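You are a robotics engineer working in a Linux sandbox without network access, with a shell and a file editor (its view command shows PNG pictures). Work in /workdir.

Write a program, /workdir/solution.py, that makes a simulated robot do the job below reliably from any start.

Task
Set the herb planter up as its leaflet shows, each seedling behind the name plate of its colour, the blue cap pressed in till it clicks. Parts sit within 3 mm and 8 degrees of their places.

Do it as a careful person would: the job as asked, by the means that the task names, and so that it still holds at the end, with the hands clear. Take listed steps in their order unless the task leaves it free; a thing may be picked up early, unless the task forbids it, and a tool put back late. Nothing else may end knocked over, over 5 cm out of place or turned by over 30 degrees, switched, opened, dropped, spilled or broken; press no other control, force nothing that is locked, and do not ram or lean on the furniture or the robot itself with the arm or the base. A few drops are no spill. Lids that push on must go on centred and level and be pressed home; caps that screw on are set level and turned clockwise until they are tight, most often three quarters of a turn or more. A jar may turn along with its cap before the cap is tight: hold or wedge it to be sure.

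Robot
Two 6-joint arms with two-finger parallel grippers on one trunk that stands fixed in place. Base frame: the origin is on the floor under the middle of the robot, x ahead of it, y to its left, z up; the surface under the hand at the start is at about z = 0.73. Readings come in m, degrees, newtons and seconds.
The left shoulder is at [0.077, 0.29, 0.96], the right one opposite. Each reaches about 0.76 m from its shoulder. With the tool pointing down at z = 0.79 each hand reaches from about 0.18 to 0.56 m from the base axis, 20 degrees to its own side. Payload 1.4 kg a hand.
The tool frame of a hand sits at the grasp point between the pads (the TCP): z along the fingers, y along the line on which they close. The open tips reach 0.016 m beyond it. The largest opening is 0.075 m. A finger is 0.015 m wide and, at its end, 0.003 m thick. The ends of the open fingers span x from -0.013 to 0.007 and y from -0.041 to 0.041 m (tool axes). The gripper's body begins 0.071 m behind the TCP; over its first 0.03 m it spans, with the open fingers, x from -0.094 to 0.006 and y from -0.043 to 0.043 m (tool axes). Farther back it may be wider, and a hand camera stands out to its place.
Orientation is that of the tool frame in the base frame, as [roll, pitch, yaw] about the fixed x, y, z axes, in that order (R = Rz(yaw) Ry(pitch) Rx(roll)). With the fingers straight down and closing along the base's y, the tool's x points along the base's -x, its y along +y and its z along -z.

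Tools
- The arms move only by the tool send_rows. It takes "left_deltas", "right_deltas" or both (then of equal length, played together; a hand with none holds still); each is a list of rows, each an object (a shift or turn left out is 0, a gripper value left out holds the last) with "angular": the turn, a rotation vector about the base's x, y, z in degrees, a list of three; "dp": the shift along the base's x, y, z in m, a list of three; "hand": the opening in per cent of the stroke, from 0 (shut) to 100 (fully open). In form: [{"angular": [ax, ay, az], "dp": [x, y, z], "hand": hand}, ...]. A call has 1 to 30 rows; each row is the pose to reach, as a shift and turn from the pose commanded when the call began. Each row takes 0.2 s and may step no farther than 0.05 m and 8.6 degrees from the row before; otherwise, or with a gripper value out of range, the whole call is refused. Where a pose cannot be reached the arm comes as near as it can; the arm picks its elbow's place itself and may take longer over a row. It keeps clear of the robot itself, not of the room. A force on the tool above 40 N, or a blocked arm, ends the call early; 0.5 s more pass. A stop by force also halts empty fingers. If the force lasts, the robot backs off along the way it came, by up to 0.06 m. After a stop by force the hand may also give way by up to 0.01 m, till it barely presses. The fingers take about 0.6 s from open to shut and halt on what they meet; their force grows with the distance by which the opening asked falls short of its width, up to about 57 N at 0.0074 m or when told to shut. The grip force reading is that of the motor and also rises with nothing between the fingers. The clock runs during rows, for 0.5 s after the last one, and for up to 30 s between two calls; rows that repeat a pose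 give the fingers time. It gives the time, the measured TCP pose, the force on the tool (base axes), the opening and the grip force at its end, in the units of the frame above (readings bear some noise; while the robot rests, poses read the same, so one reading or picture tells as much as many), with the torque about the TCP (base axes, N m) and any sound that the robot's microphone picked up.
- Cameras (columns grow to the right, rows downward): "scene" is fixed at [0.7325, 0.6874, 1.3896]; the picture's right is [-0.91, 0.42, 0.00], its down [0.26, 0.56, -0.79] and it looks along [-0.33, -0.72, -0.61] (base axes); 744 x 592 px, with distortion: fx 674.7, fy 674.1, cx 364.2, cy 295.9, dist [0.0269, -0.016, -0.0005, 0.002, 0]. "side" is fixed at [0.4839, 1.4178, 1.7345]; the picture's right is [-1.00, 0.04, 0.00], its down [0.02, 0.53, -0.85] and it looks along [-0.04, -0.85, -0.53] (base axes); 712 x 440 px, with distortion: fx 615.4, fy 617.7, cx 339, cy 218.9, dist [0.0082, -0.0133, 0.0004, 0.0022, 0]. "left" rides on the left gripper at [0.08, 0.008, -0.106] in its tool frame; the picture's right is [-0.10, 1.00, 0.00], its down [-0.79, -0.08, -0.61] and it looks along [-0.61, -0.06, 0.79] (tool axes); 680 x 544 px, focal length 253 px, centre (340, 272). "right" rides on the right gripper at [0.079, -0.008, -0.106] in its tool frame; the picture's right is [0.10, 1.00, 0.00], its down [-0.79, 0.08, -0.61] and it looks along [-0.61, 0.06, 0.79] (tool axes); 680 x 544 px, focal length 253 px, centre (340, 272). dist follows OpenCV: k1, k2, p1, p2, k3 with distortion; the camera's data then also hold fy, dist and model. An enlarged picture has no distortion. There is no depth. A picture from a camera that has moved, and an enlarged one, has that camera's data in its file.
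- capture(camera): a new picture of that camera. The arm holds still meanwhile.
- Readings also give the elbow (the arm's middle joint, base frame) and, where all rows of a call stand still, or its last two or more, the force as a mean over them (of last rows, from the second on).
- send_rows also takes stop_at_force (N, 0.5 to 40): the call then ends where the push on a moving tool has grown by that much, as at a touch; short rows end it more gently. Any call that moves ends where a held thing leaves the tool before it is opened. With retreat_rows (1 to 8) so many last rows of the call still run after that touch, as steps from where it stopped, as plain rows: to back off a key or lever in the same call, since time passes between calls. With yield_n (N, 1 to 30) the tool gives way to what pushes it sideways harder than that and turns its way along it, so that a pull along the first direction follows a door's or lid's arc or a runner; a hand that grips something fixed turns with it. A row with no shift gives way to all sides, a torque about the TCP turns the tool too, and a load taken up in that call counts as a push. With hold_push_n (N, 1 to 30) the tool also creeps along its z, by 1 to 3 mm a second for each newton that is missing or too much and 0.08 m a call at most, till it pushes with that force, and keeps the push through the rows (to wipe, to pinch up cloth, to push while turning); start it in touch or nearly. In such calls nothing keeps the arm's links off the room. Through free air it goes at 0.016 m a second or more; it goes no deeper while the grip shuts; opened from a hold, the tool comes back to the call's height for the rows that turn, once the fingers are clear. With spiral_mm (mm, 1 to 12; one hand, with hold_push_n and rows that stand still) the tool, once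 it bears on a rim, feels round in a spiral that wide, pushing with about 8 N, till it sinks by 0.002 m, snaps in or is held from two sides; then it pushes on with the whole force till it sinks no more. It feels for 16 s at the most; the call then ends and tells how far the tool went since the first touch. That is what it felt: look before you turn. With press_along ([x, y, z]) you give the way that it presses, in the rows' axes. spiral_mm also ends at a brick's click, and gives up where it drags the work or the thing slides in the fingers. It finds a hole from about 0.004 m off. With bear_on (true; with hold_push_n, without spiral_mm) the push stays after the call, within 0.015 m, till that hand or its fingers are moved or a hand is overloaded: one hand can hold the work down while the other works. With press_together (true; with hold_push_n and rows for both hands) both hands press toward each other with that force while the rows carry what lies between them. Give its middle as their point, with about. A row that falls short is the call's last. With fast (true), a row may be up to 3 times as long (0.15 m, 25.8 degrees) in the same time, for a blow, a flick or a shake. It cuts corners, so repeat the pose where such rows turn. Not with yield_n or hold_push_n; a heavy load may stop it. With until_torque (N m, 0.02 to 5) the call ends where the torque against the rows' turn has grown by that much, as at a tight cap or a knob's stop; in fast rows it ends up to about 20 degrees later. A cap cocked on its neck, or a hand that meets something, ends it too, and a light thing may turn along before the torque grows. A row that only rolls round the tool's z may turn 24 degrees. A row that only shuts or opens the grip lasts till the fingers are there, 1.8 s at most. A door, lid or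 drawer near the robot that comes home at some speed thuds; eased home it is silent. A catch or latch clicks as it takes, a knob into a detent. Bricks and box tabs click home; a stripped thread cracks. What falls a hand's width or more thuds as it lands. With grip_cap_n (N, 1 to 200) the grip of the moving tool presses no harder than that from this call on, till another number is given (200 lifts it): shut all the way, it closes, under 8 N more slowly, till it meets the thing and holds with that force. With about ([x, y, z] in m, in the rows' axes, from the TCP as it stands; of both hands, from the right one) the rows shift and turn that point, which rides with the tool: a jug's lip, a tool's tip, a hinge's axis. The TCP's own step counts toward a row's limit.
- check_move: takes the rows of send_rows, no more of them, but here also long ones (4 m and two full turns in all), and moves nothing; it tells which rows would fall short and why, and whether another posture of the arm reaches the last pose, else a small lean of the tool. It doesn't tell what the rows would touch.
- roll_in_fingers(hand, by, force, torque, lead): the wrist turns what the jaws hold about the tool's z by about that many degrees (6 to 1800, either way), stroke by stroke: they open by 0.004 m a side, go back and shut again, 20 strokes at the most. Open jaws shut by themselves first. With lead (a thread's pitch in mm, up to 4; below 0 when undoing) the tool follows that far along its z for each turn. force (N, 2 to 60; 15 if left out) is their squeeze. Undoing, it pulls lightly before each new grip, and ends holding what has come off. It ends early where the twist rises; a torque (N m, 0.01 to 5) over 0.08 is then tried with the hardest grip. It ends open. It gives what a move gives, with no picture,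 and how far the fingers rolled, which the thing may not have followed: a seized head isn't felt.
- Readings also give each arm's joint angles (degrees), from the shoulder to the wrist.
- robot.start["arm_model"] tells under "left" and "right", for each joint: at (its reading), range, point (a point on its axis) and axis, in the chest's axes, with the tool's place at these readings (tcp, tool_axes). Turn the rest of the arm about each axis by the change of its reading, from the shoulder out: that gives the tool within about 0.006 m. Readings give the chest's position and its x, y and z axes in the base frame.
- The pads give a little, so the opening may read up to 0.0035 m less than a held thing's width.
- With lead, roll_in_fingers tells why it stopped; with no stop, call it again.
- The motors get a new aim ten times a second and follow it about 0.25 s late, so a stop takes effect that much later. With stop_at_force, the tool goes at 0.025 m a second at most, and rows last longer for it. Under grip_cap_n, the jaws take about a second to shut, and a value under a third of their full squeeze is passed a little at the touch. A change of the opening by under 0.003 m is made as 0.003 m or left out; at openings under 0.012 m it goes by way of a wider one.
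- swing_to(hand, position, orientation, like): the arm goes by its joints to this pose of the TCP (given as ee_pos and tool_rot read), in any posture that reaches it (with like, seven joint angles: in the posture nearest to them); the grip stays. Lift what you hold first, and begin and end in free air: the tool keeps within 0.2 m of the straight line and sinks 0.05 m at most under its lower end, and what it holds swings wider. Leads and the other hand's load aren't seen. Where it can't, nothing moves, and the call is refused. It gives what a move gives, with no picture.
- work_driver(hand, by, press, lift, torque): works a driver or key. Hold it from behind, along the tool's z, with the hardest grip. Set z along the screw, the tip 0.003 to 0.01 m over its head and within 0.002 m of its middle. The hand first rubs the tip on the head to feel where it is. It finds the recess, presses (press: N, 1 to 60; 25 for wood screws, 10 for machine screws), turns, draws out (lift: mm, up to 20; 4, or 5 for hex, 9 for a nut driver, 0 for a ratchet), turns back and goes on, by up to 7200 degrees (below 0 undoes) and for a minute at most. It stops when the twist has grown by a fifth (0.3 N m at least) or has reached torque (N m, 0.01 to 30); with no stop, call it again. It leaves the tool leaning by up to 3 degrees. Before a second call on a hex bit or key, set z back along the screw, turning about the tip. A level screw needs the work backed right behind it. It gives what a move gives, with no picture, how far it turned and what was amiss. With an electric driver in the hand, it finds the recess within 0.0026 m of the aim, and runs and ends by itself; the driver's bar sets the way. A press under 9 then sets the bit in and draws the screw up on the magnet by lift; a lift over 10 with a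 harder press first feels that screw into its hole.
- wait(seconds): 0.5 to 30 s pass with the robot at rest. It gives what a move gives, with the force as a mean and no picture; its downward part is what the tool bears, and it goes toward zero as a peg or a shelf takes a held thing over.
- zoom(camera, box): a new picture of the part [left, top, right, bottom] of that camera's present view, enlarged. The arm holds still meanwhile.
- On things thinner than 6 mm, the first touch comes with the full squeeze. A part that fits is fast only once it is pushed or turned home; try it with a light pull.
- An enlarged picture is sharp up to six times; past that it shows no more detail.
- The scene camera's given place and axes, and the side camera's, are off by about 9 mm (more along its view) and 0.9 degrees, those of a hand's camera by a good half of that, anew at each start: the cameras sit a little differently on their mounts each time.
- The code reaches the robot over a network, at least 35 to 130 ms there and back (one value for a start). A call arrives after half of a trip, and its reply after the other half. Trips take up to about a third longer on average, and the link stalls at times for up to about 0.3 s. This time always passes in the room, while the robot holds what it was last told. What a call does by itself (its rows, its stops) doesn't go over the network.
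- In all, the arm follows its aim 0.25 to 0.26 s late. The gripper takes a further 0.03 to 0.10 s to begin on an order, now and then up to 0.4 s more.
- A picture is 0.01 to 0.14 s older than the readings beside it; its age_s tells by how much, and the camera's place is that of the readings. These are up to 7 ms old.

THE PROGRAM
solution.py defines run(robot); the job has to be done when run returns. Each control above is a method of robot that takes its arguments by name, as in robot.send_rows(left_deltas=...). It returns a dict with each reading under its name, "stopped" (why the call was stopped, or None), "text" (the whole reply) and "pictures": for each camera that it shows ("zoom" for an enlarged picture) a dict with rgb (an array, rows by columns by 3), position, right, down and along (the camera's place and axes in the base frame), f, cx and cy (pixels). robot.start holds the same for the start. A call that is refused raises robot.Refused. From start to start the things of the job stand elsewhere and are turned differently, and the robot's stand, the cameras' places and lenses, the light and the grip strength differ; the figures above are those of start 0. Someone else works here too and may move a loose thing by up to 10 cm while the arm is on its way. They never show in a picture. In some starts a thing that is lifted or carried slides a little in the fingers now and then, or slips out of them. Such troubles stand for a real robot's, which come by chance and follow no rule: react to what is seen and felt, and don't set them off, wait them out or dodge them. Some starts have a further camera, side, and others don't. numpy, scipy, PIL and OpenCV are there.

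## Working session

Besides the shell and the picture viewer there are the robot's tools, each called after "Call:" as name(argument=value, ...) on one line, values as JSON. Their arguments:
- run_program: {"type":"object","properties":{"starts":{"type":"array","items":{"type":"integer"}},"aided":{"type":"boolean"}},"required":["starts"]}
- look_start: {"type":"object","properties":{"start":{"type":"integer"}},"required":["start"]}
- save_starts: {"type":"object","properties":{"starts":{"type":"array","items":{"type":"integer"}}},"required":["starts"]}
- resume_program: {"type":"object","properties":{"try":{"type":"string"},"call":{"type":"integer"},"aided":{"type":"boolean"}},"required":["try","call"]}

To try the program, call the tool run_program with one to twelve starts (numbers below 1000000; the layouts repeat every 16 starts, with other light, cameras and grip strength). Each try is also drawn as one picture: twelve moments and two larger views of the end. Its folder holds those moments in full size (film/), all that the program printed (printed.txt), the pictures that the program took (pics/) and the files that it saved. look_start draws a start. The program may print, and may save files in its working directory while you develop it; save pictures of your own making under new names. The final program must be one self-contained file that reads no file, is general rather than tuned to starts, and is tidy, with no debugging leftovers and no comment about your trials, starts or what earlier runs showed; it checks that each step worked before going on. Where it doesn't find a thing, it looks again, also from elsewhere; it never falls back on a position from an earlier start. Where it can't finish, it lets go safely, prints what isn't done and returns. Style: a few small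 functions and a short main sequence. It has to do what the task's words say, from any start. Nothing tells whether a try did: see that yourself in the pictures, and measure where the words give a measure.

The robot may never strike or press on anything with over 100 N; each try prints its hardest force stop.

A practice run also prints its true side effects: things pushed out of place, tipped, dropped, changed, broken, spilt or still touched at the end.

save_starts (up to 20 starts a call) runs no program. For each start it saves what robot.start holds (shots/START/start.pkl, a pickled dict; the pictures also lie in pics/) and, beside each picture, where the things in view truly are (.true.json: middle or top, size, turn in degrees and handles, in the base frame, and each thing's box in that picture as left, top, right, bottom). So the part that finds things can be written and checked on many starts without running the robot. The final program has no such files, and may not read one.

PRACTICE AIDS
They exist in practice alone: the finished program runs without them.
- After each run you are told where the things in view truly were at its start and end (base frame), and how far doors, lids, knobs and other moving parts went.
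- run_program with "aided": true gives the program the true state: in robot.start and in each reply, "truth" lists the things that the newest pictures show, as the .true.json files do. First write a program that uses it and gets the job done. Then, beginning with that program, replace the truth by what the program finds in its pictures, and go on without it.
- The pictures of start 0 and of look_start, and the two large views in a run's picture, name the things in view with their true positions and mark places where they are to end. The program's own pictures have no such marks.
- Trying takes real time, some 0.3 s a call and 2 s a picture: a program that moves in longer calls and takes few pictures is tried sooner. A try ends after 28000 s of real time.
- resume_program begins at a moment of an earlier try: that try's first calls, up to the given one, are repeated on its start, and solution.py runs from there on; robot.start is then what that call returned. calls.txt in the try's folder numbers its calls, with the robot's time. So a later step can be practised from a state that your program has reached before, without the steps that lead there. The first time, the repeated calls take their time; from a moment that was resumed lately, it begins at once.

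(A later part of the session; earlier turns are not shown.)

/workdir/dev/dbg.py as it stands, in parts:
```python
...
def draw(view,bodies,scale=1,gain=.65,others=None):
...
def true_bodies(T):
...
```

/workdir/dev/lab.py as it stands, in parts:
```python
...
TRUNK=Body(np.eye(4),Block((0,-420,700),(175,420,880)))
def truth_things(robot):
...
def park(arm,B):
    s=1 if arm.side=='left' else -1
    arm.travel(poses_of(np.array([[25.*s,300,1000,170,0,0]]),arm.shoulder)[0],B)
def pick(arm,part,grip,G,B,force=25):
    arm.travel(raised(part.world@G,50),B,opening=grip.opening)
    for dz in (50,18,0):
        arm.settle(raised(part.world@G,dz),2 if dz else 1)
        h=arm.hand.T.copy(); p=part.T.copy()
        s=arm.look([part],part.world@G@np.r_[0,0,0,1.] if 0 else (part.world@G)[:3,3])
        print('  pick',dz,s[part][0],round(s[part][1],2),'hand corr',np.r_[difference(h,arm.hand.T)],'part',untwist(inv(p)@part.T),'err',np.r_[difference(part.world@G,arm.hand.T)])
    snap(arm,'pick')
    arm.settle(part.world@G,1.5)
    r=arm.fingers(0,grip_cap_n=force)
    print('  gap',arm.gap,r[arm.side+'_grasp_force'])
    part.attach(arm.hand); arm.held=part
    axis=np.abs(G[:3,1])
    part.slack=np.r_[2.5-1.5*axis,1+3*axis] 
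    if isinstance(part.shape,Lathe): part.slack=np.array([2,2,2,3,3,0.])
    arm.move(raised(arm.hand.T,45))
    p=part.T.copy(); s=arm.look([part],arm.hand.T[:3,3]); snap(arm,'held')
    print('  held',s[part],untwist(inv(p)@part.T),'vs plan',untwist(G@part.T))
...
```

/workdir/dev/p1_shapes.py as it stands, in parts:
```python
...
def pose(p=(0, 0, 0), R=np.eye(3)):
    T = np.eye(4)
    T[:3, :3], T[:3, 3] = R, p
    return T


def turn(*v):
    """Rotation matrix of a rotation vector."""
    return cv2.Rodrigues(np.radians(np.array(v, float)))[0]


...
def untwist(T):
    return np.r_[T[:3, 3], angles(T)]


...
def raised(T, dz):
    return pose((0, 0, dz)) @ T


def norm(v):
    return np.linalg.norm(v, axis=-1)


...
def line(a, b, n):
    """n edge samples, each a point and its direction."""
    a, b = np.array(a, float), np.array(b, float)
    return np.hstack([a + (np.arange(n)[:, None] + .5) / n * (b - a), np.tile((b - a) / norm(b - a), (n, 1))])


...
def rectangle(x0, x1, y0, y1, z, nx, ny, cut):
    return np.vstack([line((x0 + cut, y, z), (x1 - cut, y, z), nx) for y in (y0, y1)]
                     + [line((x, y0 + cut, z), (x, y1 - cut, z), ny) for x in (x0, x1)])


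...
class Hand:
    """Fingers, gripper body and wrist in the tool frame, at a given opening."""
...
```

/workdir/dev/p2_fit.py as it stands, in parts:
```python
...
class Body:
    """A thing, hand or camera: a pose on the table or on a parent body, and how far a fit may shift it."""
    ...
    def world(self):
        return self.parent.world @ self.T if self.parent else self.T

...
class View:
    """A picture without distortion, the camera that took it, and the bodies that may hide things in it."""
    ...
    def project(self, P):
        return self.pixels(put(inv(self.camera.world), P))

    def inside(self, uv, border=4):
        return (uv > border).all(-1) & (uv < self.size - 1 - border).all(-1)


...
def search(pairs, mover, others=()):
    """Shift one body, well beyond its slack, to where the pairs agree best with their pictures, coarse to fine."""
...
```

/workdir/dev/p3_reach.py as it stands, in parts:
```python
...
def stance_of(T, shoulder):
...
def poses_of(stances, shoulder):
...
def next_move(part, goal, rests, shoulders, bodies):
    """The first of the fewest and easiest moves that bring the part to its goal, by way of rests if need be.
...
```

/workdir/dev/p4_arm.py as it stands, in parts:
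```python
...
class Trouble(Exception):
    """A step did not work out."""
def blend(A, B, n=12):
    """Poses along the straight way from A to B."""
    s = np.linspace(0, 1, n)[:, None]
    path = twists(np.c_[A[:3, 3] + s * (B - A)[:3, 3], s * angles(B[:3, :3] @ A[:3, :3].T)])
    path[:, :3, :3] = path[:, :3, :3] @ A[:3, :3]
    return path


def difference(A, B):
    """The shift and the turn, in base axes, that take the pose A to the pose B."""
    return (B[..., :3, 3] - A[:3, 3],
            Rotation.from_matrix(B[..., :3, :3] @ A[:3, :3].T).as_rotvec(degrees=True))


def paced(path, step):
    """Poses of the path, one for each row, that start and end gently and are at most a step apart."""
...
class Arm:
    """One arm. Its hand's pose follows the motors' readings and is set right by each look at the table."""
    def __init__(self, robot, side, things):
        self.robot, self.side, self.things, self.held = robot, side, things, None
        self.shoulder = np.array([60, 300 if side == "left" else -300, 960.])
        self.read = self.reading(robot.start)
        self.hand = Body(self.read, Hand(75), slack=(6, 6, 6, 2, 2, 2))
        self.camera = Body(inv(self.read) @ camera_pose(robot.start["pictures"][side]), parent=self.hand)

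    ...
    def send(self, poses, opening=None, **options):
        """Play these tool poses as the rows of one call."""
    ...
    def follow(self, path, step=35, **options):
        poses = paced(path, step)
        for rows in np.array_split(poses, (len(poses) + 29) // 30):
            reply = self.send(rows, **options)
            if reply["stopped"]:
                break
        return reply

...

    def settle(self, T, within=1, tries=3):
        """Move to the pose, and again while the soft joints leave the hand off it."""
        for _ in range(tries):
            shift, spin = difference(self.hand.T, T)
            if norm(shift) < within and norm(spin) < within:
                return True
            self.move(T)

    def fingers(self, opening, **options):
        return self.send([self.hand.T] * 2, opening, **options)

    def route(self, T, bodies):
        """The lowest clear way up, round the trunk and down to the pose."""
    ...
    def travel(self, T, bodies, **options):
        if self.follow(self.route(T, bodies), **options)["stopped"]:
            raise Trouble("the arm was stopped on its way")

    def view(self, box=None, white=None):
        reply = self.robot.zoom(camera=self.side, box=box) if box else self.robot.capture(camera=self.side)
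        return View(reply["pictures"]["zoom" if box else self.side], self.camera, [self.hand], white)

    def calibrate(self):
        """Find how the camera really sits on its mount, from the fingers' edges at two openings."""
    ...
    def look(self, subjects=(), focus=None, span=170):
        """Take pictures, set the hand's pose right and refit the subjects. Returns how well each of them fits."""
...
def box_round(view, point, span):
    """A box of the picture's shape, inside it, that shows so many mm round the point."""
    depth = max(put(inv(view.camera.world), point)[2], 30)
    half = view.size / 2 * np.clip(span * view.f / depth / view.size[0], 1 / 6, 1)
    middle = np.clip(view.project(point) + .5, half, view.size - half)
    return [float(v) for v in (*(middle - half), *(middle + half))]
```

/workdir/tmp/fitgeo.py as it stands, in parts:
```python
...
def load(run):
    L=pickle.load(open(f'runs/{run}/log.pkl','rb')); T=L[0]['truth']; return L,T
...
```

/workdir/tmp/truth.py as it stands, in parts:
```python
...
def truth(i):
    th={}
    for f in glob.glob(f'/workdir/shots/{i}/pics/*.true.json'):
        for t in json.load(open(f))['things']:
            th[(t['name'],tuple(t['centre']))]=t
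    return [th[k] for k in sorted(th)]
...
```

```bash
cd /workdir; cat > tmp/t_hyst.py <<'E'
import sys,pickle; sys.path.insert(0,'dev')
from lab import *
D=pickle.load(open('runs/011_start8/log.pkl','rb')); L=D['log']; sh=np.array([60,-300,960.])
def Q(T):
    b,radius,_,pitch,tilt,roll=stance_of(T,sh)
    out=radius-20-WRIST_LINK*np.sin(np.radians(pitch)); up=T[2,3]-T[2,:3]@WRIST_TO_TCP-960-WRIST_LINK*np.cos(np.radians(pitch))
    span=np.hypot(out,up); bend=np.arccos((span**2-UPPER_ARM**2-FOREARM**2)/(2*UPPER_ARM*FOREARM)); lift=np.arctan2(out,up)-np.arctan2(FOREARM*np.sin(bend),UPPER_ARM+FOREARM*np.cos(bend))
    return np.array([b,np.degrees(lift),np.degrees(bend)+13.76,pitch-np.degrees(lift+bend)-13.76,tilt,roll])
C=L[0]['read'].copy(); prev=L[0]['read']; np.set_printoptions(precision=2)
for k,e in enumerate(L):
    x=e['cmds'][-1]; C0=C; C=pose(C[:3,3]+x[:3],turn(*x[3:])@C[:3,:3])
    want=pose(prev[:3,3]+x[:3],turn(*x[3:])@prev[:3,:3])
    if k<22 or k>38: print(e['tag'][:4],'dq',Q(C)-Q(C0),'read-cmd',Q(e['read'])-Q(C),'miss',np.r_[difference(want,e['read'])].round(1))
    prev=e['read']
E
python tmp/t_hyst.py
```

```text
firs dq [0. 0. 0. 0. 0. 0.] read-cmd [0. 0. 0. 0. 0. 0.] miss [0. 0. 0. 0. 0. 0.]
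dire dq [ 0.03 -0.43  0.41 -0.3   0.16 -0.23] read-cmd [-0.04  0.26  0.02  0.39 -0.06  0.2 ] miss [-2.1 -1.5 -1.7 -0.4  0.6 -0.2]
dire dq [ 0.35  1.41 -1.71  0.77  0.82  0.55] read-cmd [-0.04 -0.36  0.59 -0.34 -0.11  0.04] miss [ 1.   0.8  1.8  0.5 -0.6  0.2]
dire dq [ 0.2  -1.55  2.96 -1.64 -0.32  0.46] read-cmd [-0.01  0.49 -0.13  0.92  0.22 -0.06] miss [-2.  -2.6 -2.4 -1.1  0.9  0.1]
dire dq [-0.6   0.11 -0.9  -0.05 -1.16 -1.03] read-cmd [0.24 0.33 0.19 0.44 0.81 0.87] miss [-0.3  0.4 -0.2 -0.3 -0.5 -0.7]
dire dq [ 0.19  1.05 -1.37  1.38  1.2   0.24] read-cmd [-0.03 -0.03  0.27 -0.56 -0.19  0.68] miss [ 3.2  3.7  1.5  1.6 -0.4 -0. ]
dire dq [-0.19 -1.06  1.47 -0.63 -1.11 -0.25] read-cmd [ 0.04  0.49 -0.07  0.08  0.39  0.84] miss [-1.  -2.2 -1.9 -1.   0.3 -0.1]
dire dq [ 0.03 -1.16  1.45 -1.42  0.05 -0.79] read-cmd [0.1  0.55 0.1  0.4  0.35 1.17] miss [-2.6 -1.1 -0.9 -0.3  0.5 -0.3]
dire dq [-0.16  3.07 -4.93  4.2  -0.14 -0.47] read-cmd [ 0.19 -0.08  0.26 -0.8   0.46  1.42] miss [ 4.3  3.8  3.2  0.9 -1.4 -0.2]
dire dq [ 0.43 -0.11  0.17 -0.65  1.14  1.33] read-cmd [-0.    0.11  0.04  0.42 -0.42  0.19] miss [-3.3 -1.8 -0.3  0.   1.4  1. ]
dire dq [ 0.03 -2.6   4.35 -3.33 -0.53  0.98] read-cmd [ 0.17  0.58 -0.3   0.9   0.22  0.18] miss [-0.5 -1.3 -1.5 -0.9  0.1  0.1]
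dire dq [-0.45  0.88 -2.07  2.62  0.   -0.74] read-cmd [ 0.22 -0.21  0.75 -0.81  0.22  1.02] miss [ 1.5  2.1  0.8  0.8 -1.1 -0.8]
dire dq [ 0.67  2.02 -2.88  1.42  1.07 -0.01] read-cmd [-0.07 -0.05  0.05 -0.22 -0.32  0.99] miss [ 1.3  0.4  1.6  0.4  0.4 -0.3]
dire dq [-0.38 -1.62  2.18 -1.27 -0.2  -0.56] read-cmd [ 0.05  0.84 -0.46  0.79 -0.02  1.15] miss [-2.8 -2.1 -3.6 -1.1  0.9 -0. ]
dire dq [ 0.43  0.54 -0.18 -0.68 -0.45  1.88] read-cmd [-0.04  0.09 -0.22  0.85  0.4  -0.04] miss [ 2.2 -1.4  4.2 -0.  -0.7  1.1]
dire dq [-0.34 -1.84  2.88 -1.81 -1.   -2.27] read-cmd [ 0.22  0.74 -0.63  1.09  0.79  1.35] miss [-1.5  0.5 -2.6 -0.6  0.3 -1.1]
dire dq [ 0.3   2.06 -2.94  2.21  0.73  0.74] read-cmd [ 0.01 -0.14  0.36 -0.65  0.18  0.62] miss [ 3.2  2.4  1.4  1.5 -1.   0.5]
dire dq [-0.43  0.18  0.19  0.1   0.26 -0.41] read-cmd [ 0.11  0.15 -0.36  0.16 -0.02  0.94] miss [-0.9  1.1  0.9 -0.1  0.5 -0.2]
dire dq [ 0.11 -1.3   1.13 -0.61  0.45  0.36] read-cmd [-0.11  0.92 -0.64  0.65 -0.39  0.56] miss [-1.3 -1.8 -4.  -0.3  1.   0.2]
dire dq [ 0.22 -0.28  1.13 -1.14 -1.03  0.55] read-cmd [ 0.04  0.51 -0.13  0.75  0.57  0.28] miss [-0.6 -2.9  1.2 -0.9 -0.5  0.4]
dire dq [-0.98  0.56 -1.99  1.89 -0.78 -1.64] read-cmd [ 0.02  0.06  0.06 -0.3   0.56  1.17] miss [ 2.9  2.7  1.9  0.8 -0.9 -0.9]
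dire dq [ 0.89  1.05 -1.04  0.09  1.67  2.22] read-cmd [-0.25  0.05  0.11 -0.17 -0.22 -0.22] miss [ 0.1 -0.3 -0.3  0.6  0.5  1.1]
dire dq [ 0.28  0.88 -1.24  1.78  1.48 -0.98] read-cmd [-0.16 -0.45  0.56 -0.58 -0.19  0.94] miss [-1.1 -0.1  0.3  0.4  0.2 -0.1]
dire dq [ 0.6  -2.36  4.55 -5.05  1.62  2.48] read-cmd [-0.25  0.61 -0.4   1.19 -0.49 -0.21] miss [-2.8 -2.5 -3.1 -0.9  1.6  1.1]
stil dq [0. 0. 0. 0. 0. 0.] read-cmd [-0.21  0.6  -0.32  0.68 -0.37 -0.04] miss [ 1.3  1.  -0.3  0.2 -0.4 -0.1]
stil dq [0. 0. 0. 0. 0. 0.] read-cmd [-0.2   0.57 -0.3   0.69 -0.37 -0.03] miss [-0.1  0.   0.1  0.   0.   0. ]
stil dq [0. 0. 0. 0. 0. 0.] read-cmd [-0.2   0.57 -0.3   0.69 -0.37 -0.03] miss [0. 0. 0. 0. 0. 0.]
stil dq [0. 0. 0. 0. 0. 0.] read-cmd [-0.19  0.55 -0.28  0.68 -0.37 -0.02] miss [-0.1  0.   0.   0.   0.   0. ]
stil dq [0. 0. 0. 0. 0. 0.] read-cmd [-0.19  0.54 -0.28  0.69 -0.37 -0.02] miss [0.  0.  0.1 0.  0.  0. ]
stil dq [0. 0. 0. 0. 0. 0.] read-cmd [-0.18  0.56 -0.3   0.7  -0.36 -0.01] miss [0.  0.1 0.  0.  0.  0. ]
stil dq [0. 0. 0. 0. 0. 0.] read-cmd [-0.18  0.56 -0.3   0.7  -0.36 -0.01] miss [0. 0. 0. 0. 0. 0.]
stil dq [0. 0. 0. 0. 0. 0.] read-cmd [-0.18  0.55 -0.31  0.72 -0.36 -0.01] miss [0.  0.  0.1 0.  0.  0. ]
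side dq [-0.9   2.21 -4.94  4.92 -2.18 -1.7 ] read-cmd [-0.14  0.48  0.03  0.42 -0.21 -0.1 ] miss [-0.3 -0.5 -0.8 -0.1 -0.1  0.1]
side dq [ 0.68 -0.11  0.49 -0.79  0.63  0.77] read-cmd [-0.04  0.52 -0.09  0.49 -0.15 -0.12] miss [-0.   0.6  0.2 -0.1 -0.1  0.1]
side dq [-0.67 -1.    1.38 -1.07 -0.48 -0.74] read-cmd [-0.18  0.61 -0.14  0.62 -0.36  0.02] miss [-0.3 -0.5 -0.4  0.1  0.3 -0.3]
side dq [ 0.7   0.4  -0.28 -0.04  0.55  0.89] read-cmd [ 0.07  0.47 -0.13  0.66 -0.32  0.01] miss [-0.8  1.3  0.9  0.  -0.1  0.3]
side dq [-0.25 -0.22  0.35 -0.3  -0.   -0.05] read-cmd [-0.03  0.56 -0.26  0.82 -0.25 -0.18] miss [ 0.6 -0.8 -0.1 -0.1  0.   0.1]
side dq [-0.07  0.89 -1.47  1.04  0.25 -0.41] read-cmd [-0.11  0.39  0.09  0.48 -0.2  -0.13] miss [ 0.1 -0.7 -0.2  0.1 -0.1 -0.1]
side dq [-0.47 -0.82  1.48 -0.83 -1.24 -0.29] read-cmd [-0.15  0.54 -0.21  0.66 -0.26 -0.1 ] miss [ 0.6  0.4  0.2  0.   0.  -0.1]
side dq [ 0.34 -0.01  0.45 -0.69  0.8   0.57] read-cmd [-0.07  0.48 -0.09  0.7  -0.21 -0.1 ] miss [-0.8 -0.2 -0.1 -0.1  0.1  0.1]
side dq [ 0.24  0.74 -1.65  1.88  0.07 -0.47] read-cmd [-0.15  0.63 -0.32  0.74 -0.36 -0.24] miss [ 0.8  0.4 -0.2  0.2  0.   0.1]
side dq [-0.03 -1.09  1.6  -1.53 -0.1  -0.06] read-cmd [-0.03  0.83 -0.6   0.88 -0.12  0.08] miss [ 0.2  0.5 -0.2 -0.2 -0.1 -0.2]
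side dq [ 0.18  1.67 -2.94  2.69  0.94  0.5 ] read-cmd [-0.13  0.38  0.05  0.44 -0.13 -0.16] miss [-0.2 -1.1  0.5  0.2 -0.2  0.2]
side dq [-0.52 -1.43  2.45 -2.16 -1.22 -0.31] read-cmd [ 0.02  0.57 -0.41  0.83 -0.26 -0.02] miss [-0.4  1.6  0.5  0.   0.2 -0. ]
side dq [-0.08 -0.02 -0.2   0.12  0.2  -0.15] read-cmd [-0.05  0.42 -0.27  0.74 -0.13 -0.08] miss [ 0.5 -0.7  0.5 -0.  -0.2 -0. ]
side dq [ 0.5  -0.01  0.21 -0.15  0.32  0.25] read-cmd [-0.16  0.4  -0.13  0.65 -0.15 -0.04] miss [ 0.  -0.9 -0.4 -0.   0.  -0.1]
side dq [-0.39  0.52 -0.91  0.74 -0.34 -0.14] read-cmd [-0.11  0.48 -0.01  0.51 -0.27 -0.09] miss [-0.7  0.4 -1.1  0.1  0.1  0.1]
side dq [-0.14 -0.25  0.38 -0.06 -0.12 -0.12] read-cmd [-0.09  0.64 -0.25  0.59 -0.22  0.  ] miss [ 0.5  0.4 -0.1 -0.1 -0.  -0.1]
side dq [ 0.38 -0.07  0.04 -0.07  0.81  0.13] read-cmd [-0.06  0.48 -0.11  0.64 -0.18  0.03] miss [-0.5 -0.3  0.6 -0.1  0.   0. ]
side dq [-0.07  0.68 -0.83  0.35 -0.29  0.04] read-cmd [-0.02  0.54 -0.16  0.66 -0.08  0.03] miss [ 0.1  0.  -0.2 -0.1 -0.   0. ]
side dq [-0.42 -0.62  1.27 -1.54 -1.06 -0.04] read-cmd [-0.15  0.64 -0.3   0.7  -0.23 -0.07] miss [ 0.7 -0.1 -0.2  0.1  0.1 -0. ]
side dq [ 0.1   0.52 -1.12  1.51  0.26 -0.67] read-cmd [-0.04  0.45 -0.01  0.46 -0.3  -0.05] miss [-0.8  0.7  0.1  0.2 -0.1  0.1]
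side dq [ 0.64 -0.68  0.87 -0.74  0.64  1.42] read-cmd [ 0.01  0.43  0.09  0.48 -0.16  0.1 ] miss [-0.5 -0.4 -0.2 -0.2 -0.  -0.1]
side dq [-0.66  0.16  0.11 -0.08 -0.7  -0.87] read-cmd [-0.12  0.58  0.07  0.41 -0.39 -0.08] miss [ 0.2 -0.2 -1.   0.2  0.2  0. ]
side dq [ 0.32  0.85 -1.35  1.04  0.31 -0.14] read-cmd [-0.15  0.47  0.19  0.36 -0.31 -0.17] miss [ 0.2 -0.5  0.3 -0.  -0.1  0.1]
side dq [ 0.29 -0.43  0.77 -0.76  0.73  0.51] read-cmd [-0.16  0.58 -0.49  0.8  -0.22 -0.12] miss [ 1.7  0.9  1.9 -0.  -0.2 -0. ]
side dq [-0.18 -0.62  1.02 -0.62 -0.25 -0.28] read-cmd [-0.05  0.34  0.1   0.56 -0.13 -0.02] miss [-1.9 -0.8 -0.6 -0.1  0.   0. ]
down dq [ 0.    0.19  0.17 -0.36  0.    0.  ] read-cmd [-0.06  0.29 -0.2   0.55 -0.08 -0.01] miss [ 1.7  1.   1.4  0.2 -0.3 -0. ]
down dq [ 0.    0.19  0.16 -0.36  0.    0.  ] read-cmd [-0.2   0.16 -0.15  0.5  -0.09 -0.04] miss [ 0.8 -0.6  0.7  0.1 -0.1 -0.1]
down dq [ 0.    0.19  0.16 -0.35  0.    0.  ] read-cmd [-0.11  0.03 -0.22  0.55 -0.1  -0.03] miss [ 0.   0.9  1.1  0.1 -0.1  0.1]
down dq [ 0.    0.2   0.16 -0.35  0.    0.  ] read-cmd [-0.12  0.13 -0.29  0.53 -0.1  -0.04] miss [ 0.3  0.1 -0.4  0.   0.   0. ]
down dq [ 0.    0.2   0.15 -0.35  0.    0.  ] read-cmd [-0.17 -0.08  0.07  0.37 -0.1   0.  ] miss [-0.6 -0.9  0.  -0.  -0.  -0.1]
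down dq [ 0.    0.2   0.15 -0.35  0.    0.  ] read-cmd [-0.1  -0.1   0.    0.59 -0.09  0.07] miss [-0.7  0.1  0.5 -0.1  0.1  0. ]
down dq [ 0.    0.2   0.14 -0.35  0.    0.  ] read-cmd [-0.01 -0.16 -0.11  0.62 -0.1   0.07] miss [ 0.2  1.   0.8  0.1 -0.1  0.1]
down dq [ 0.   -0.2  -0.14  0.35  0.    0.  ] read-cmd [-0.04  0.06 -0.04  0.34 -0.1   0.03] miss [ 0.3 -0.1 -1.8  0.   0.   0. ]
down dq [ 0.   -0.2  -0.15  0.35  0.    0.  ] read-cmd [-0.01  0.2   0.08 -0.01 -0.04  0.07] miss [ 0.2  0.2 -1.5 -0.  -0.1 -0. ]
down dq [ 0.   -0.2  -0.15  0.35  0.    0.  ] read-cmd [-0.04  0.32  0.2  -0.24 -0.04  0.04] miss [ 0.1 -0.2 -1.3  0.   0.   0. ]
down dq [ 0.   -0.2  -0.16  0.35  0.    0.  ] read-cmd [-0.09  0.55 -0.11 -0.02 -0.03  0.08] miss [ 0.5 -0.1 -0.3 -0.1  0.1 -0.1]
down dq [ 0.   -0.19 -0.16  0.35  0.    0.  ] read-cmd [-0.01  0.66 -0.01 -0.16 -0.09  0.05] miss [-0.7  0.4 -1.2  0.   0.1  0.1]
down dq [ 0.   -0.19 -0.16  0.36  0.    0.  ] read-cmd [-0.07  0.64  0.07 -0.22 -0.09  0.1 ] miss [ 0.1 -0.4 -0.2  0.  -0.  -0.1]
down dq [ 0.   -0.19 -0.17  0.36  0.    0.  ] read-cmd [-0.07  0.62 -0.01 -0.12 -0.09  0.1 ] miss [0.1 0.1 0.5 0.  0.  0. ]
```

```bash
cd /workdir
python - <<'E'
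s=open('/workdir/dev/p4_arm.py').read()
a=s.index('    def settle('); b=s.index('    def fingers(')
s=s[:a]+'''    def run_up(self, T):
        """A pose a little above and beside this one. Coming from there, every joint's friction acts the same way."""
        return poses_of(stance_of(T, self.shoulder)[None] + (.6, 1, 11, 0, 1.7, 2.4), self.shoulder)[0]

    def settle(self, T, **options):
        """Come down to a near pose by way of its run-up."""
        via = self.run_up(T)
        return self.send([*paced(blend(self.hand.T, via), 20), via, *blend(via, T, 9)[[3, 6, 7, 8]]], **options)

'''+s[b:]
s=s.replace('''        if self.follow(self.route(T, bodies), **options)["stopped"]:
            raise Trouble("the arm was stopped on its way")
''','''        path = np.vstack([self.route(self.run_up(T), bodies), [T]])
        if self.follow(path, **options)["stopped"]:
            raise Trouble("the arm was stopped on its way")
''')
open('/workdir/dev/p4_arm.py','w').write(s)
s=open('/workdir/dev/lab.py').read()
s=s.replace("        arm.settle(raised(part.world@G,dz),2 if dz else 1)\n","        if dz<50: arm.settle(raised(part.world@G,dz))\n").replace("    arm.settle(part.world@G,1.5)\n","    if norm(difference(part.world@G,arm.hand.T)[0])>1.5: arm.settle(part.world@G)\n")
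open('/workdir/dev/lab.py','w').write(s)
E
cat > dev/exp.py <<'E'
from lab import *
def run(robot):
    B=truth_things(robot); by=lambda s,c=None:[b for b in B if b.shape is s and c in(None,b.colour)]
    arms=[Arm(robot,s,B) for s in ('left','right')]; SH=[a.shoulder for a in arms]; O=B+[TRUNK]
    for a in arms: a.calibrate()
    for a in arms: park(a,O)
    tr=by(TROUGH)[0]; log=[]; arm=arms[1]
    def shots(arm,tag,pts,span):
        w=arm.view(); vs=[w]+[arm.view(box_round(w,p,span),w.white) for p in pts]
        log.append(dict(tag=tag,cam=arm.camera.world,views=[dict(rgb=v.rgb,f=v.f,cx=v.centre[0]+.5,cy=v.centre[1]+.5) for v in vs],things=[(b.name,b.world) for b in B],hands=[a.hand.T for a in arms]))
    for spin,lean,y,z in ((180,0,-54,75),(180,-20,-54,85),(90,25,-20,90),(130,15,-30,90),(100,-10,-20,100)):
        arm.travel(tr.world@pose((-50,y,z),turn(0,0,spin)@turn(0,180-lean,0)),O); arm.look()
        shots(arm,'slot',[put(tr.world,np.array([x,SLOT_Y,12.])) for x in (-28,36)],85)
    park(arm,O)
    lid=by(LID)[0]; k,grip,G,stop,cost=next_move(lid,tr.world@pose((0,0,54.5)),[],SH,O); arm=arms[k]
    pick(arm,lid,grip,G,O,35)
    arm.travel(pose((440,60,1000),turn(0,0,-30)@turn(0,180-80,0)),O)
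    o=arms[1]; o.travel(pose((430,-170,900),turn(0,0,70)@turn(0,180-35,0)),O)
    shots(o,'under',[put(lid.world,np.array([x,0,4.])) for x in (-100,0,100)]+[arm.camera.world[:3,3]],130)
    for cam in ('scene','side'):
        try: p=robot.capture(camera=cam)['pictures'][cam]
        except robot.Refused: continue
        v=View(p)
        for P,sp in ((lid.world[:3,3],330),(arm.camera.world[:3,3],150)): robot.zoom(camera=cam,box=box_round(v,P,sp))
    pickle.dump(log,open('log.pkl','wb'))
E
```

```text
(no output)
```

Call:
run_program(starts=[8])

```text
start 8: the program ran to its end; ended at 62 s after 63 calls; force stops 0; side effects: none; picture: runs/012_start8/film.png
truly, at the start (base frame, m): planter lid middle [0.622, 0.107, 0.738], turned -82.0 degrees; growing cup middle [0.515, 0.141, 0.752], turned 13.0 degrees; basil seedling middle [0.449, -0.3, 0.772], turned -111.0 degrees; basil name plate middle [0.334, -0.078, 0.754], turned -79.0 degrees; growing cup middle [0.42, 0.126, 0.752], turned 52.0 degrees; chives seedling middle [0.572, -0.258, 0.772], turned 139.0 degrees; chives name plate middle [0.305, 0.069, 0.754], turned -79.0 degrees; growing cup middle [0.621, -0.174, 0.752], turned -74.0 degrees; thyme seedling middle [0.395, -0.29, 0.772], turned -90.0 degrees; thyme name plate middle [0.32, -0.004, 0.754], turned -79.0 degrees; dipstick middle [0.294, -0.194, 0.77], turned -87.0 degrees; filler cap middle [0.304, -0.29, 0.74], turned -75.0 degrees; dipstick block middle [0.294, -0.194, 0.744], turned -87.0 degrees; label rack middle [0.32, -0.004, 0.738], turned -79.0 degrees; plum jar middle [0.37, 0.305, 0.753], turned -108.0 degrees; planter trough middle [0.446, -0.09, 0.761], turned -90.0 degrees
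truly, at the end (base frame, m): planter lid middle [0.596, 0.012, 0.738], turned -78.0 degrees; growing cup middle [0.515, 0.141, 0.752], turned 13.0 degrees; basil seedling middle [0.449, -0.3, 0.772], turned -111.0 degrees; basil name plate middle [0.334, -0.078, 0.754], turned -79.0 degrees; growing cup middle [0.42, 0.126, 0.752], turned 52.0 degrees; chives seedling middle [0.572, -0.258, 0.772], turned 139.0 degrees; chives name plate middle [0.305, 0.069, 0.754], turned -79.0 degrees; growing cup middle [0.621, -0.174, 0.752], turned -74.0 degrees; thyme seedling middle [0.395, -0.29, 0.772], turned -90.0 degrees; thyme name plate middle [0.32, -0.004, 0.754], turned -79.0 degrees; dipstick middle [0.294, -0.194, 0.77], turned -87.0 degrees; filler cap middle [0.304, -0.29, 0.74], turned -75.0 degrees; planter trough middle [0.446, -0.09, 0.761], turned -90.0 degrees; dipstick block middle [0.294, -0.194, 0.744], turned -87.0 degrees; label rack middle [0.32, -0.004, 0.738], turned -79.0 degrees; lemon jar middle [0.455, 0.305, 0.753], turned -90.0 degrees
truly, parts that move: brown carton right bottom flap turns from 90 (shut) to 0 (open) degrees: -0 at the start, -0 to -0 on the way, -0 at the end
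  pick 50 147 0.07 hand corr [-2.   3.4 11.4 -0.  -5.9  1.8] part [ 2.4 -1.2 -0.   0.   0.   2.5] err [-2.5  8.3 62.   0.9 -5.9 -1.3]
  pick 18 148 0.17 hand corr [-1.3 -0.4  5.6  2.2 -1.5  2.4] part [ 4.9  0.4  0.  -0.  -0.  -0.7] err [-0.5  3.6 26.4  1.9 -1.8  3.3]
  pick 0 127 0.19 hand corr [ 5.7  7.  -3.  -1.2  1.8  1.7] part [-0.5  0.6  0.  -0.  -0.  -0.5] err [ 9.6  6.   4.6 -0.6  0.6  2.5]
  gap 0.7 5.0
  held (137, np.float32(0.08742077)) [-0.1 -0.7 -3.5  9.3 -0.4  1. ] vs plan [  1.9 -10.5  -5.9   6.8  -0.7   0.1]
```

```bash
cd /workdir; cat > tmp/v1.py <<'E'
import pickle,cv2,numpy as np,glob
L=pickle.load(open('runs/012_start8/log.pkl','rb'))
g=lambda v:(255*(v['rgb'][:,:,::-1]/255.)**.7).astype(np.uint8)
ims=[g(L[0]['views'][2]),g(L[2]['views'][1]),g(L[3]['views'][1]),g(L[4]['views'][1]),g(L[5]['views'][4])]
f=sorted(glob.glob('runs/012_start8/pics/*.png')); print(f[-6:])
z=[x for x in f if 'zoom' in x][-1]
ims.append(cv2.resize(cv2.imread(z),(680,544)))
cv2.imwrite('tmp/a.png',np.vstack([np.hstack(ims[:3]),np.hstack(ims[3:])]))
E
python tmp/v1.py
```

```text
['runs/012_start8/pics/067_scene.png', 'runs/012_start8/pics/068_zoom.png', 'runs/012_start8/pics/069_zoom.png', 'runs/012_start8/pics/070_side.png', 'runs/012_start8/pics/071_zoom.png', 'runs/012_start8/pics/072_zoom.png']
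```

View /workdir/tmp/a.png

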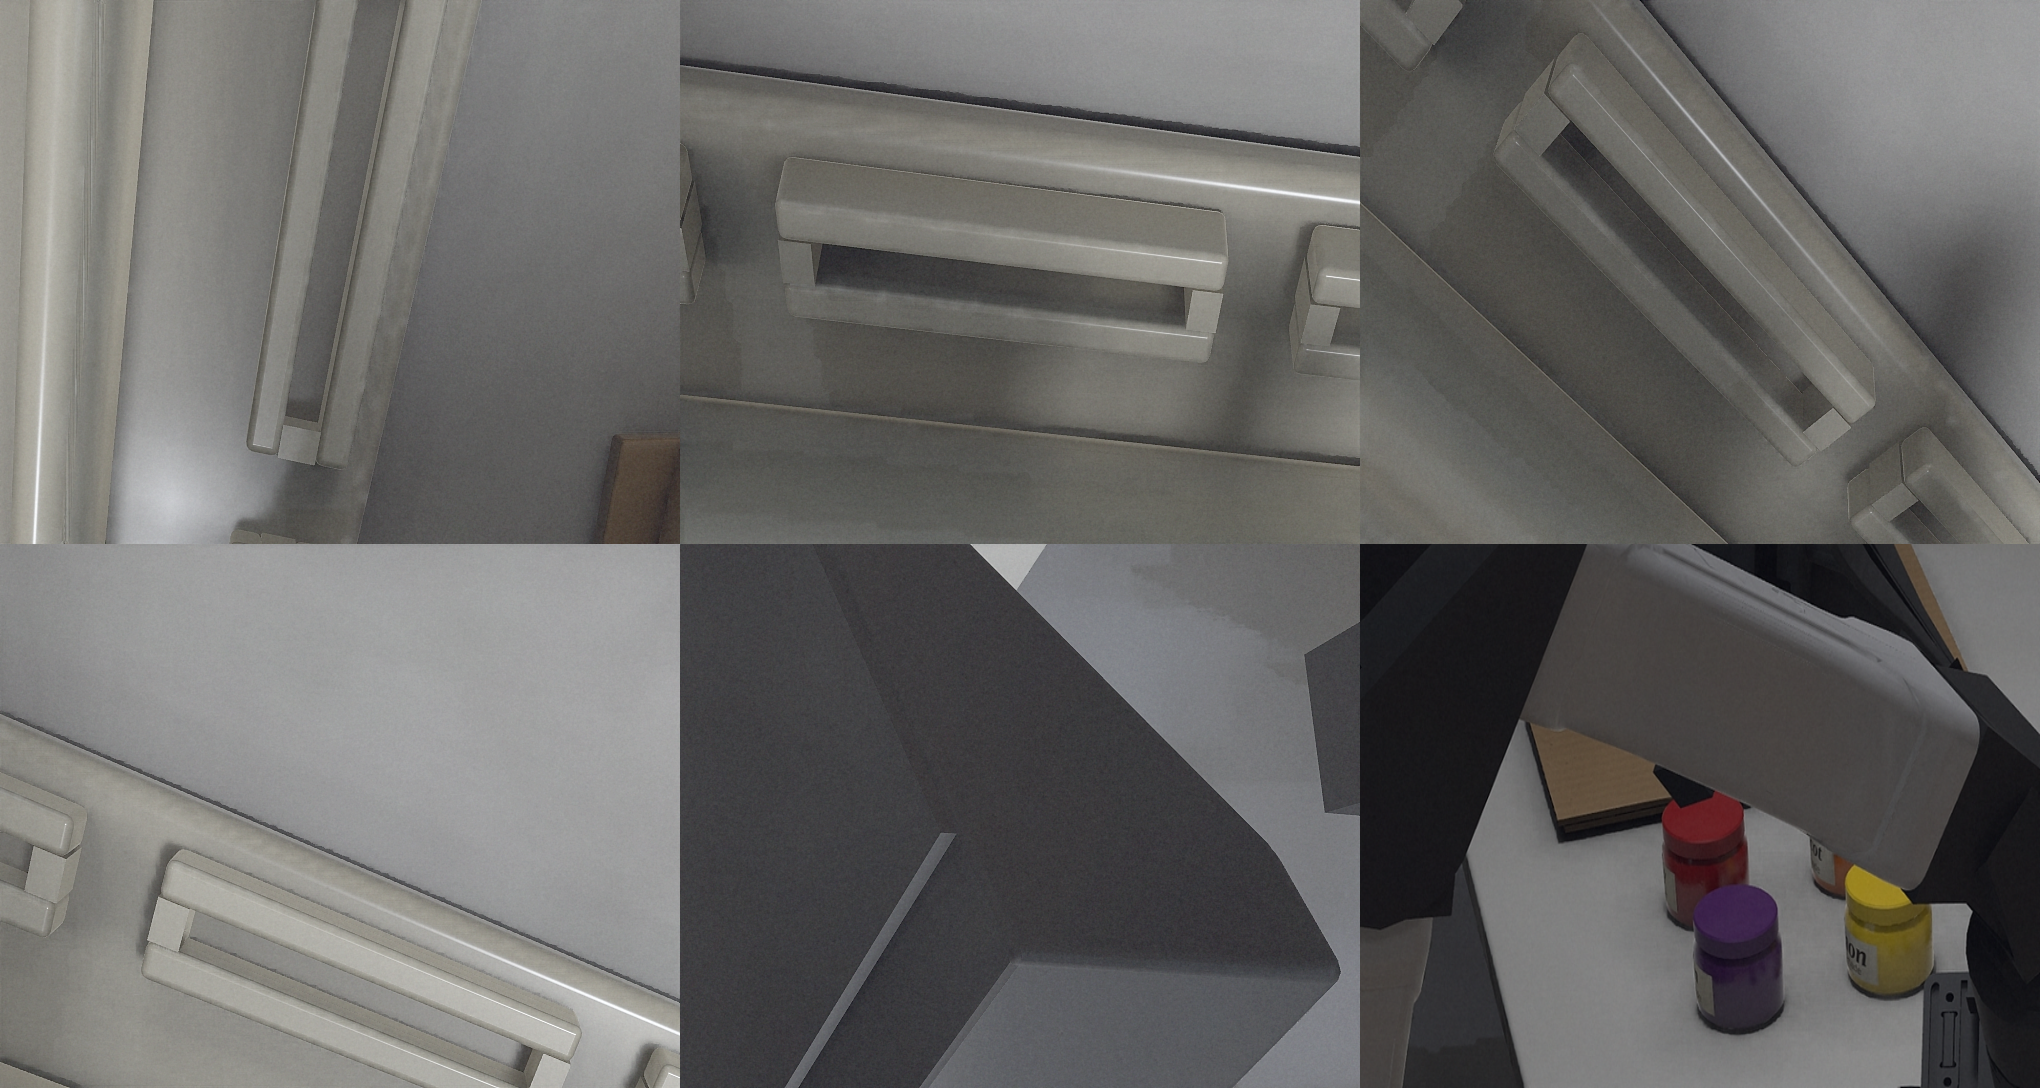

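```bash
cd /workdir; cat > tmp/v2.py <<'E'
import sys,pickle; sys.path.insert(0,'dev')
from lab import *
L=pickle.load(open('runs/012_start8/log.pkl','rb')); rows=[]
for e in L[:5]:
    tr=Body(dict(e['things'])['planter trough'],TROUGH); cam=Body(e['cam'],slack=(3,3,3,1,1,1))
    hand=Body(e['hands'][1],Hand(75))
    vs=[View(v,cam,[hand]) for v in e['views']]
    print(fit([(v,tr) for v in vs],(),(5,4,3,2,2)),untwist(inv(e['cam'])@cam.T))
    s=14; X,Y=np.meshgrid(np.arange(-62,70,1/s),np.arange(-43,-65,-1/s)); P=put(tr.T,np.stack([X,Y,X*0+14.8],-1).reshape(-1,3))
    out=np.zeros((*X.shape,3),np.uint8)
    for v in vs:
        uv=v.project(P).reshape(*X.shape,2).astype(np.float32); m=v.inside(uv,1)
        out[m]=cv2.remap(v.rgb[:,:,::-1],uv[...,0],uv[...,1],cv2.INTER_CUBIC)[m]
    out=np.clip((out.astype(float)-np.percentile(out,2))*230/(np.percentile(out,99)-np.percentile(out,2)),0,255).astype(np.uint8)
    for c in (-28,36):
        for x in (-26.5,-22.7,22.7,26.5):
            for y in (-6.9,-2.6,2.6,6.9): cv2.circle(out,(int((c+x+62)*s),int((-43-SLOT_Y-y)*s)),2,(0,0,255),-1)
    rows.append(out)
cv2.imwrite('tmp/a.png',np.vstack(rows))
E
python tmp/v2.py
```

```text
[(252, np.float32(0.7567378)), (84, np.float32(0.56334996)), (63, np.float32(0.6251691))] [ 0.2 -0.1 -0.2 -0.  -0.  -0.1]
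[(286, np.float32(0.8263169)), (83, np.float32(0.71301013)), (74, np.float32(0.8194754))] [-5.3 -0.2  2.1  0.3  1.3  0.5]
[(341, np.float32(0.73609054)), (95, np.float32(0.5520399)), (79, np.float32(0.6870968))] [ 2.1  2.4  0.5  0.8 -0.4 -0.2]
[(281, np.float32(0.7558874)), (94, np.float32(0.55862397)), (81, np.float32(0.6180921))] [ 0.9  1.5 -1.1  0.3 -0.  -0.1]
[(329, np.float32(0.26025698)), (93, np.float32(0.033299316)), (76, np.float32(0.116612256))] [-1.2  0.4 -0.5  0.1  0.2  0.1]
```

View /workdir/tmp/a.png

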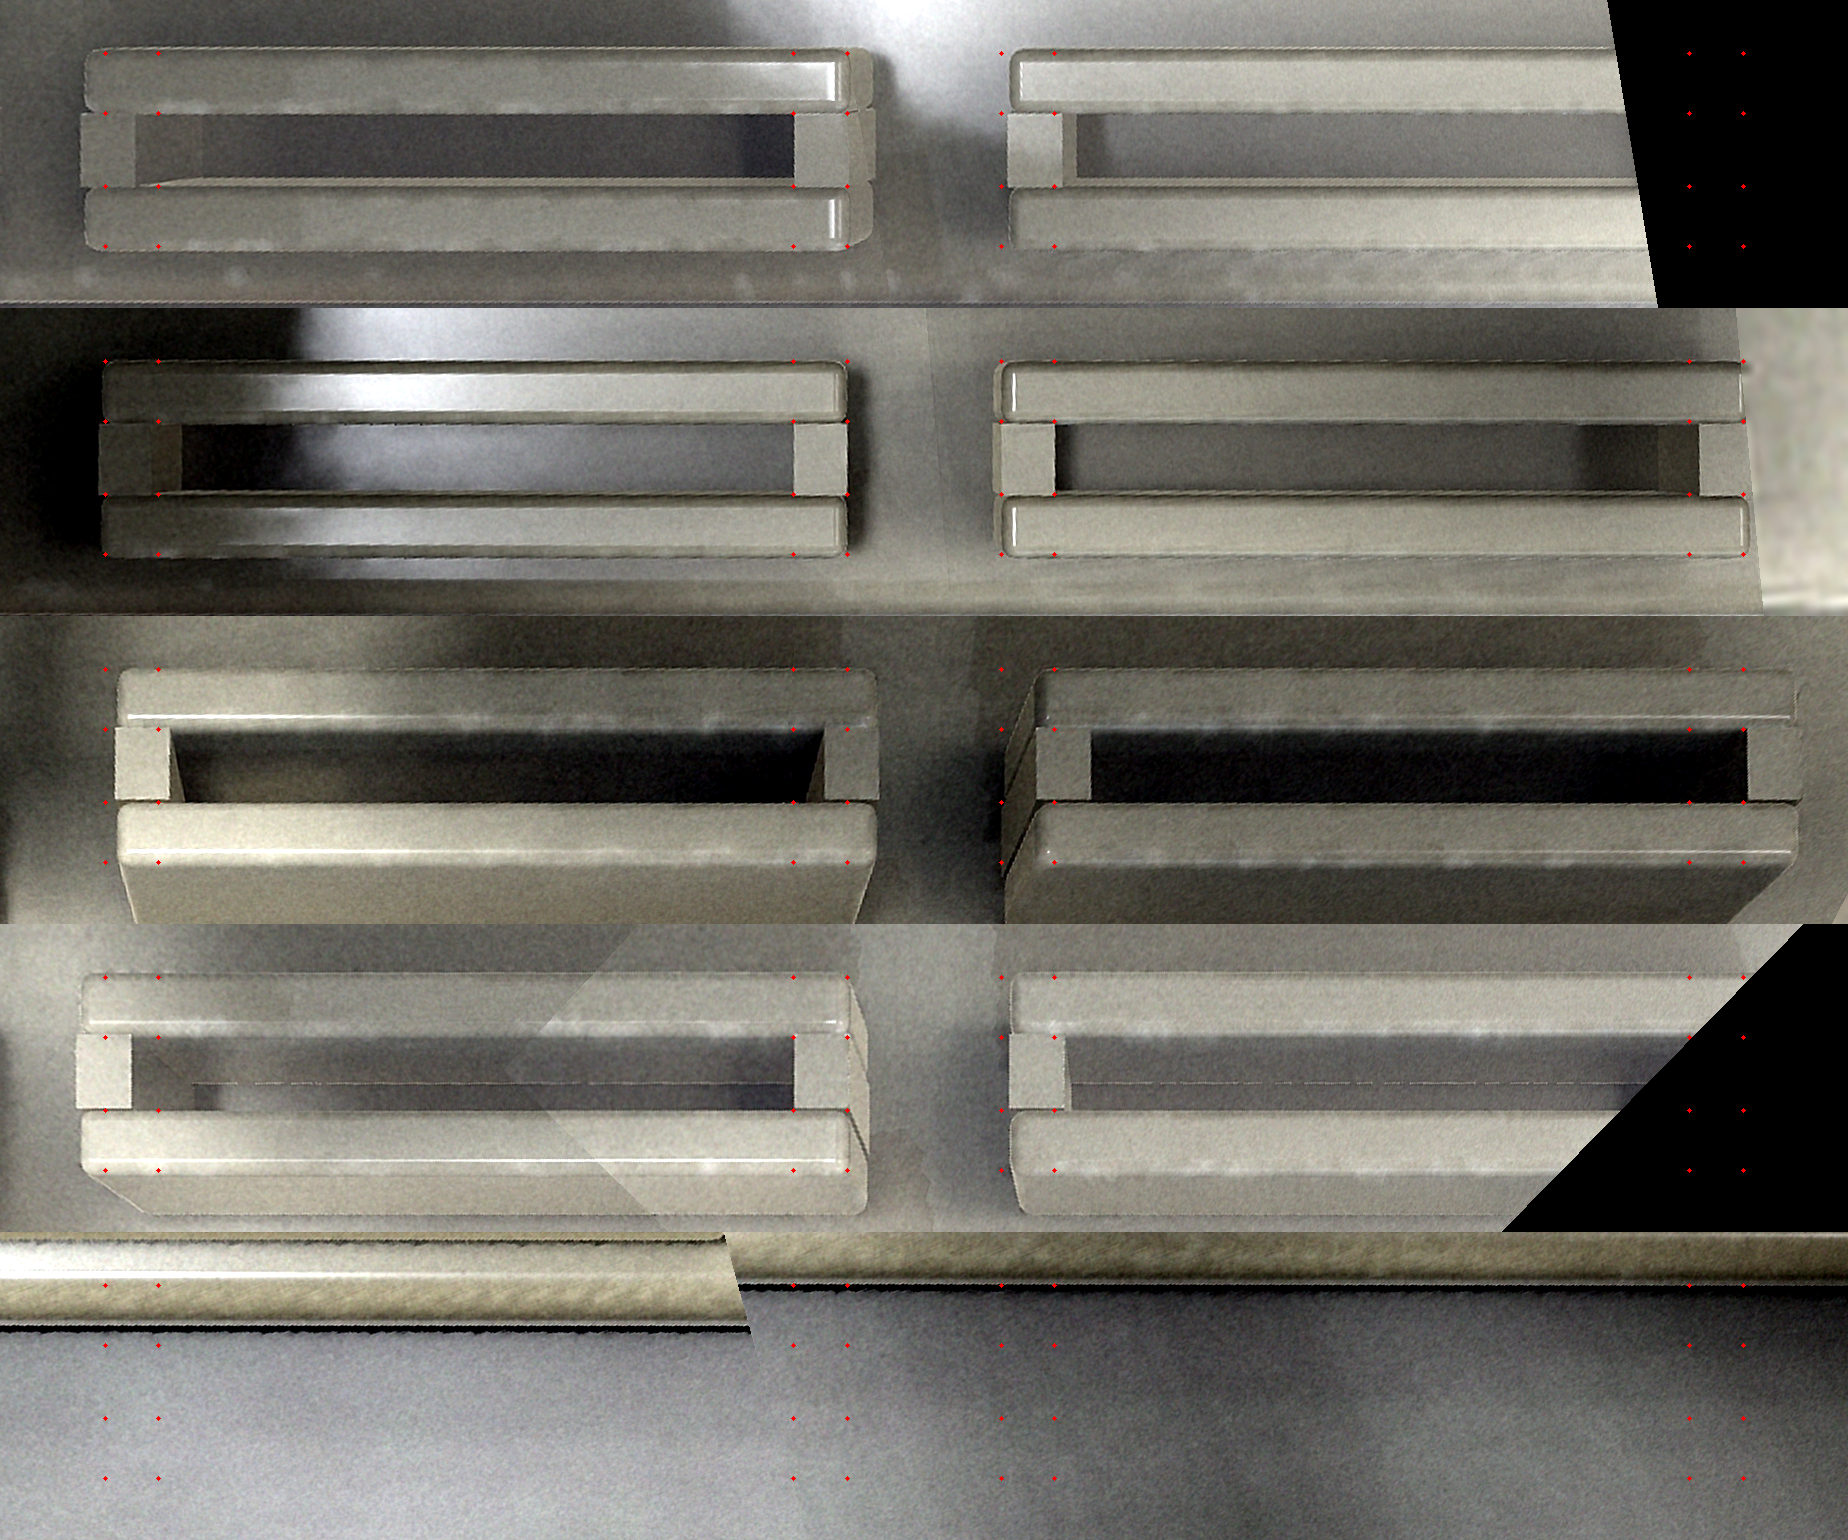

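```bash
cd /workdir; cat > tmp/v3.py <<'E'
import sys,pickle; sys.path.insert(0,'dev')
from lab import *
L=pickle.load(open('runs/012_start8/log.pkl','rb')); rows=[]
class Slots(Trough):
    lines=np.vstack([rectangle(x+s*22.75,x+s*26.5,SLOT_Y-2.55,SLOT_Y+2.55,SLOT_Z,3,5,0) for x in CUP_X for s in (-1,1)]+[line((x-21,SLOT_Y+s*2.55,SLOT_Z-.4),(x+21,SLOT_Y+s*2.55,SLOT_Z-.4),6) for x in CUP_X for s in (-1,1)])
    def edges(self,eye): return self.lines
    def dist(self,P): return TROUGH.dist(P)+.5
cams=[]
for i,e in enumerate(L[:5]):
    W=dict(e['things'])['planter trough']; tr=Body(W,Slots()); cam=Body(e['cam'],slack=(5,5,5,1.2,1.2,1.2))
    hand=Body(e['hands'][1],Hand(75))
    vs=[View(v,cam,[hand]) for v in e['views']]
    if i==4: cam.slack*=2
    others=[b for b in dbg.true_bodies(__import__('truth').truth(8)) if b.shape in (LID,CUP,PLATE,POT)]
    if i==4: search([(vs[0],b) for b in others+[Body(W,TROUGH)]],cam)
    cam.slack=np.array([3,3,4,1,1,1.])
    search([(v,tr) for v in vs],cam)
    print(fit([(v,tr) for v in vs],(),(5,4,3,2,2)),untwist(inv(e['cam'])@cam.T))
    cams.append(inv(W)@cam.T)
    rows.append(np.hstack([dbg.draw(vs[0],[Body(W,TROUGH)]),dbg.draw(vs[1],[tr])]))
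pickle.dump(cams,open('tmp/cams.pkl','wb'))
cv2.imwrite('tmp/a.png',np.vstack([rows[0],rows[2],rows[4]]))
E
python tmp/v3.py
```

```text
[(114, np.float32(0.94318837)), (44, np.float32(0.9143436)), (26, np.float32(1.0))] [-1.8 -2.2  4.8  0.2  0.5  0.4]
[(132, np.float32(0.9410043)), (44, np.float32(0.94800985)), (38, np.float32(0.94736844))] [-2.2 -1.5  3.5  0.1  0.5  0.2]
[(132, np.float32(0.93008035)), (63, np.float32(0.963581)), (60, np.float32(0.86137927))] [ 3.  -3.9  2.3 -0.6 -0.4 -0.3]
[(115, np.float32(0.911069)), (70, np.float32(0.91389817)), (47, np.float32(0.9072919))] [ 1.8 -5.2  3.2 -0.8 -0.3 -0.6]
[(132, np.float32(0.954652)), (67, np.float32(0.18870002)), (48, np.float32(0.21710722))] [ -1.7 -15.3   5.3   1.4  -0.5   0.2]
```

```bash
cd /workdir; cat > tmp/v4.py <<'E'
import sys,pickle; sys.path.insert(0,'dev')
from lab import *
L=pickle.load(open('runs/012_start8/log.pkl','rb')); cams=pickle.load(open('tmp/cams.pkl','rb')); ims=[]
for i in (0,2):
    e=L[i]; W=dict(e['things'])['planter trough']; cam=Body(W@cams[i]); hand=Body(cam.T@inv(inv(e['hands'][1])@e['cam']),Hand(75))
    v=View(e['views'][0],cam,[hand]); B=[b for b in dbg.true_bodies(__import__('truth').truth(8))]
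    im=dbg.draw(v,B,3,gain=.8); ims.append(im[:1300,300:1300] if i==0 else im[250:1550,500:1500])
cv2.imwrite('tmp/a.png',np.hstack(ims))
E
python tmp/v4.py
```

```text
(no output)
```

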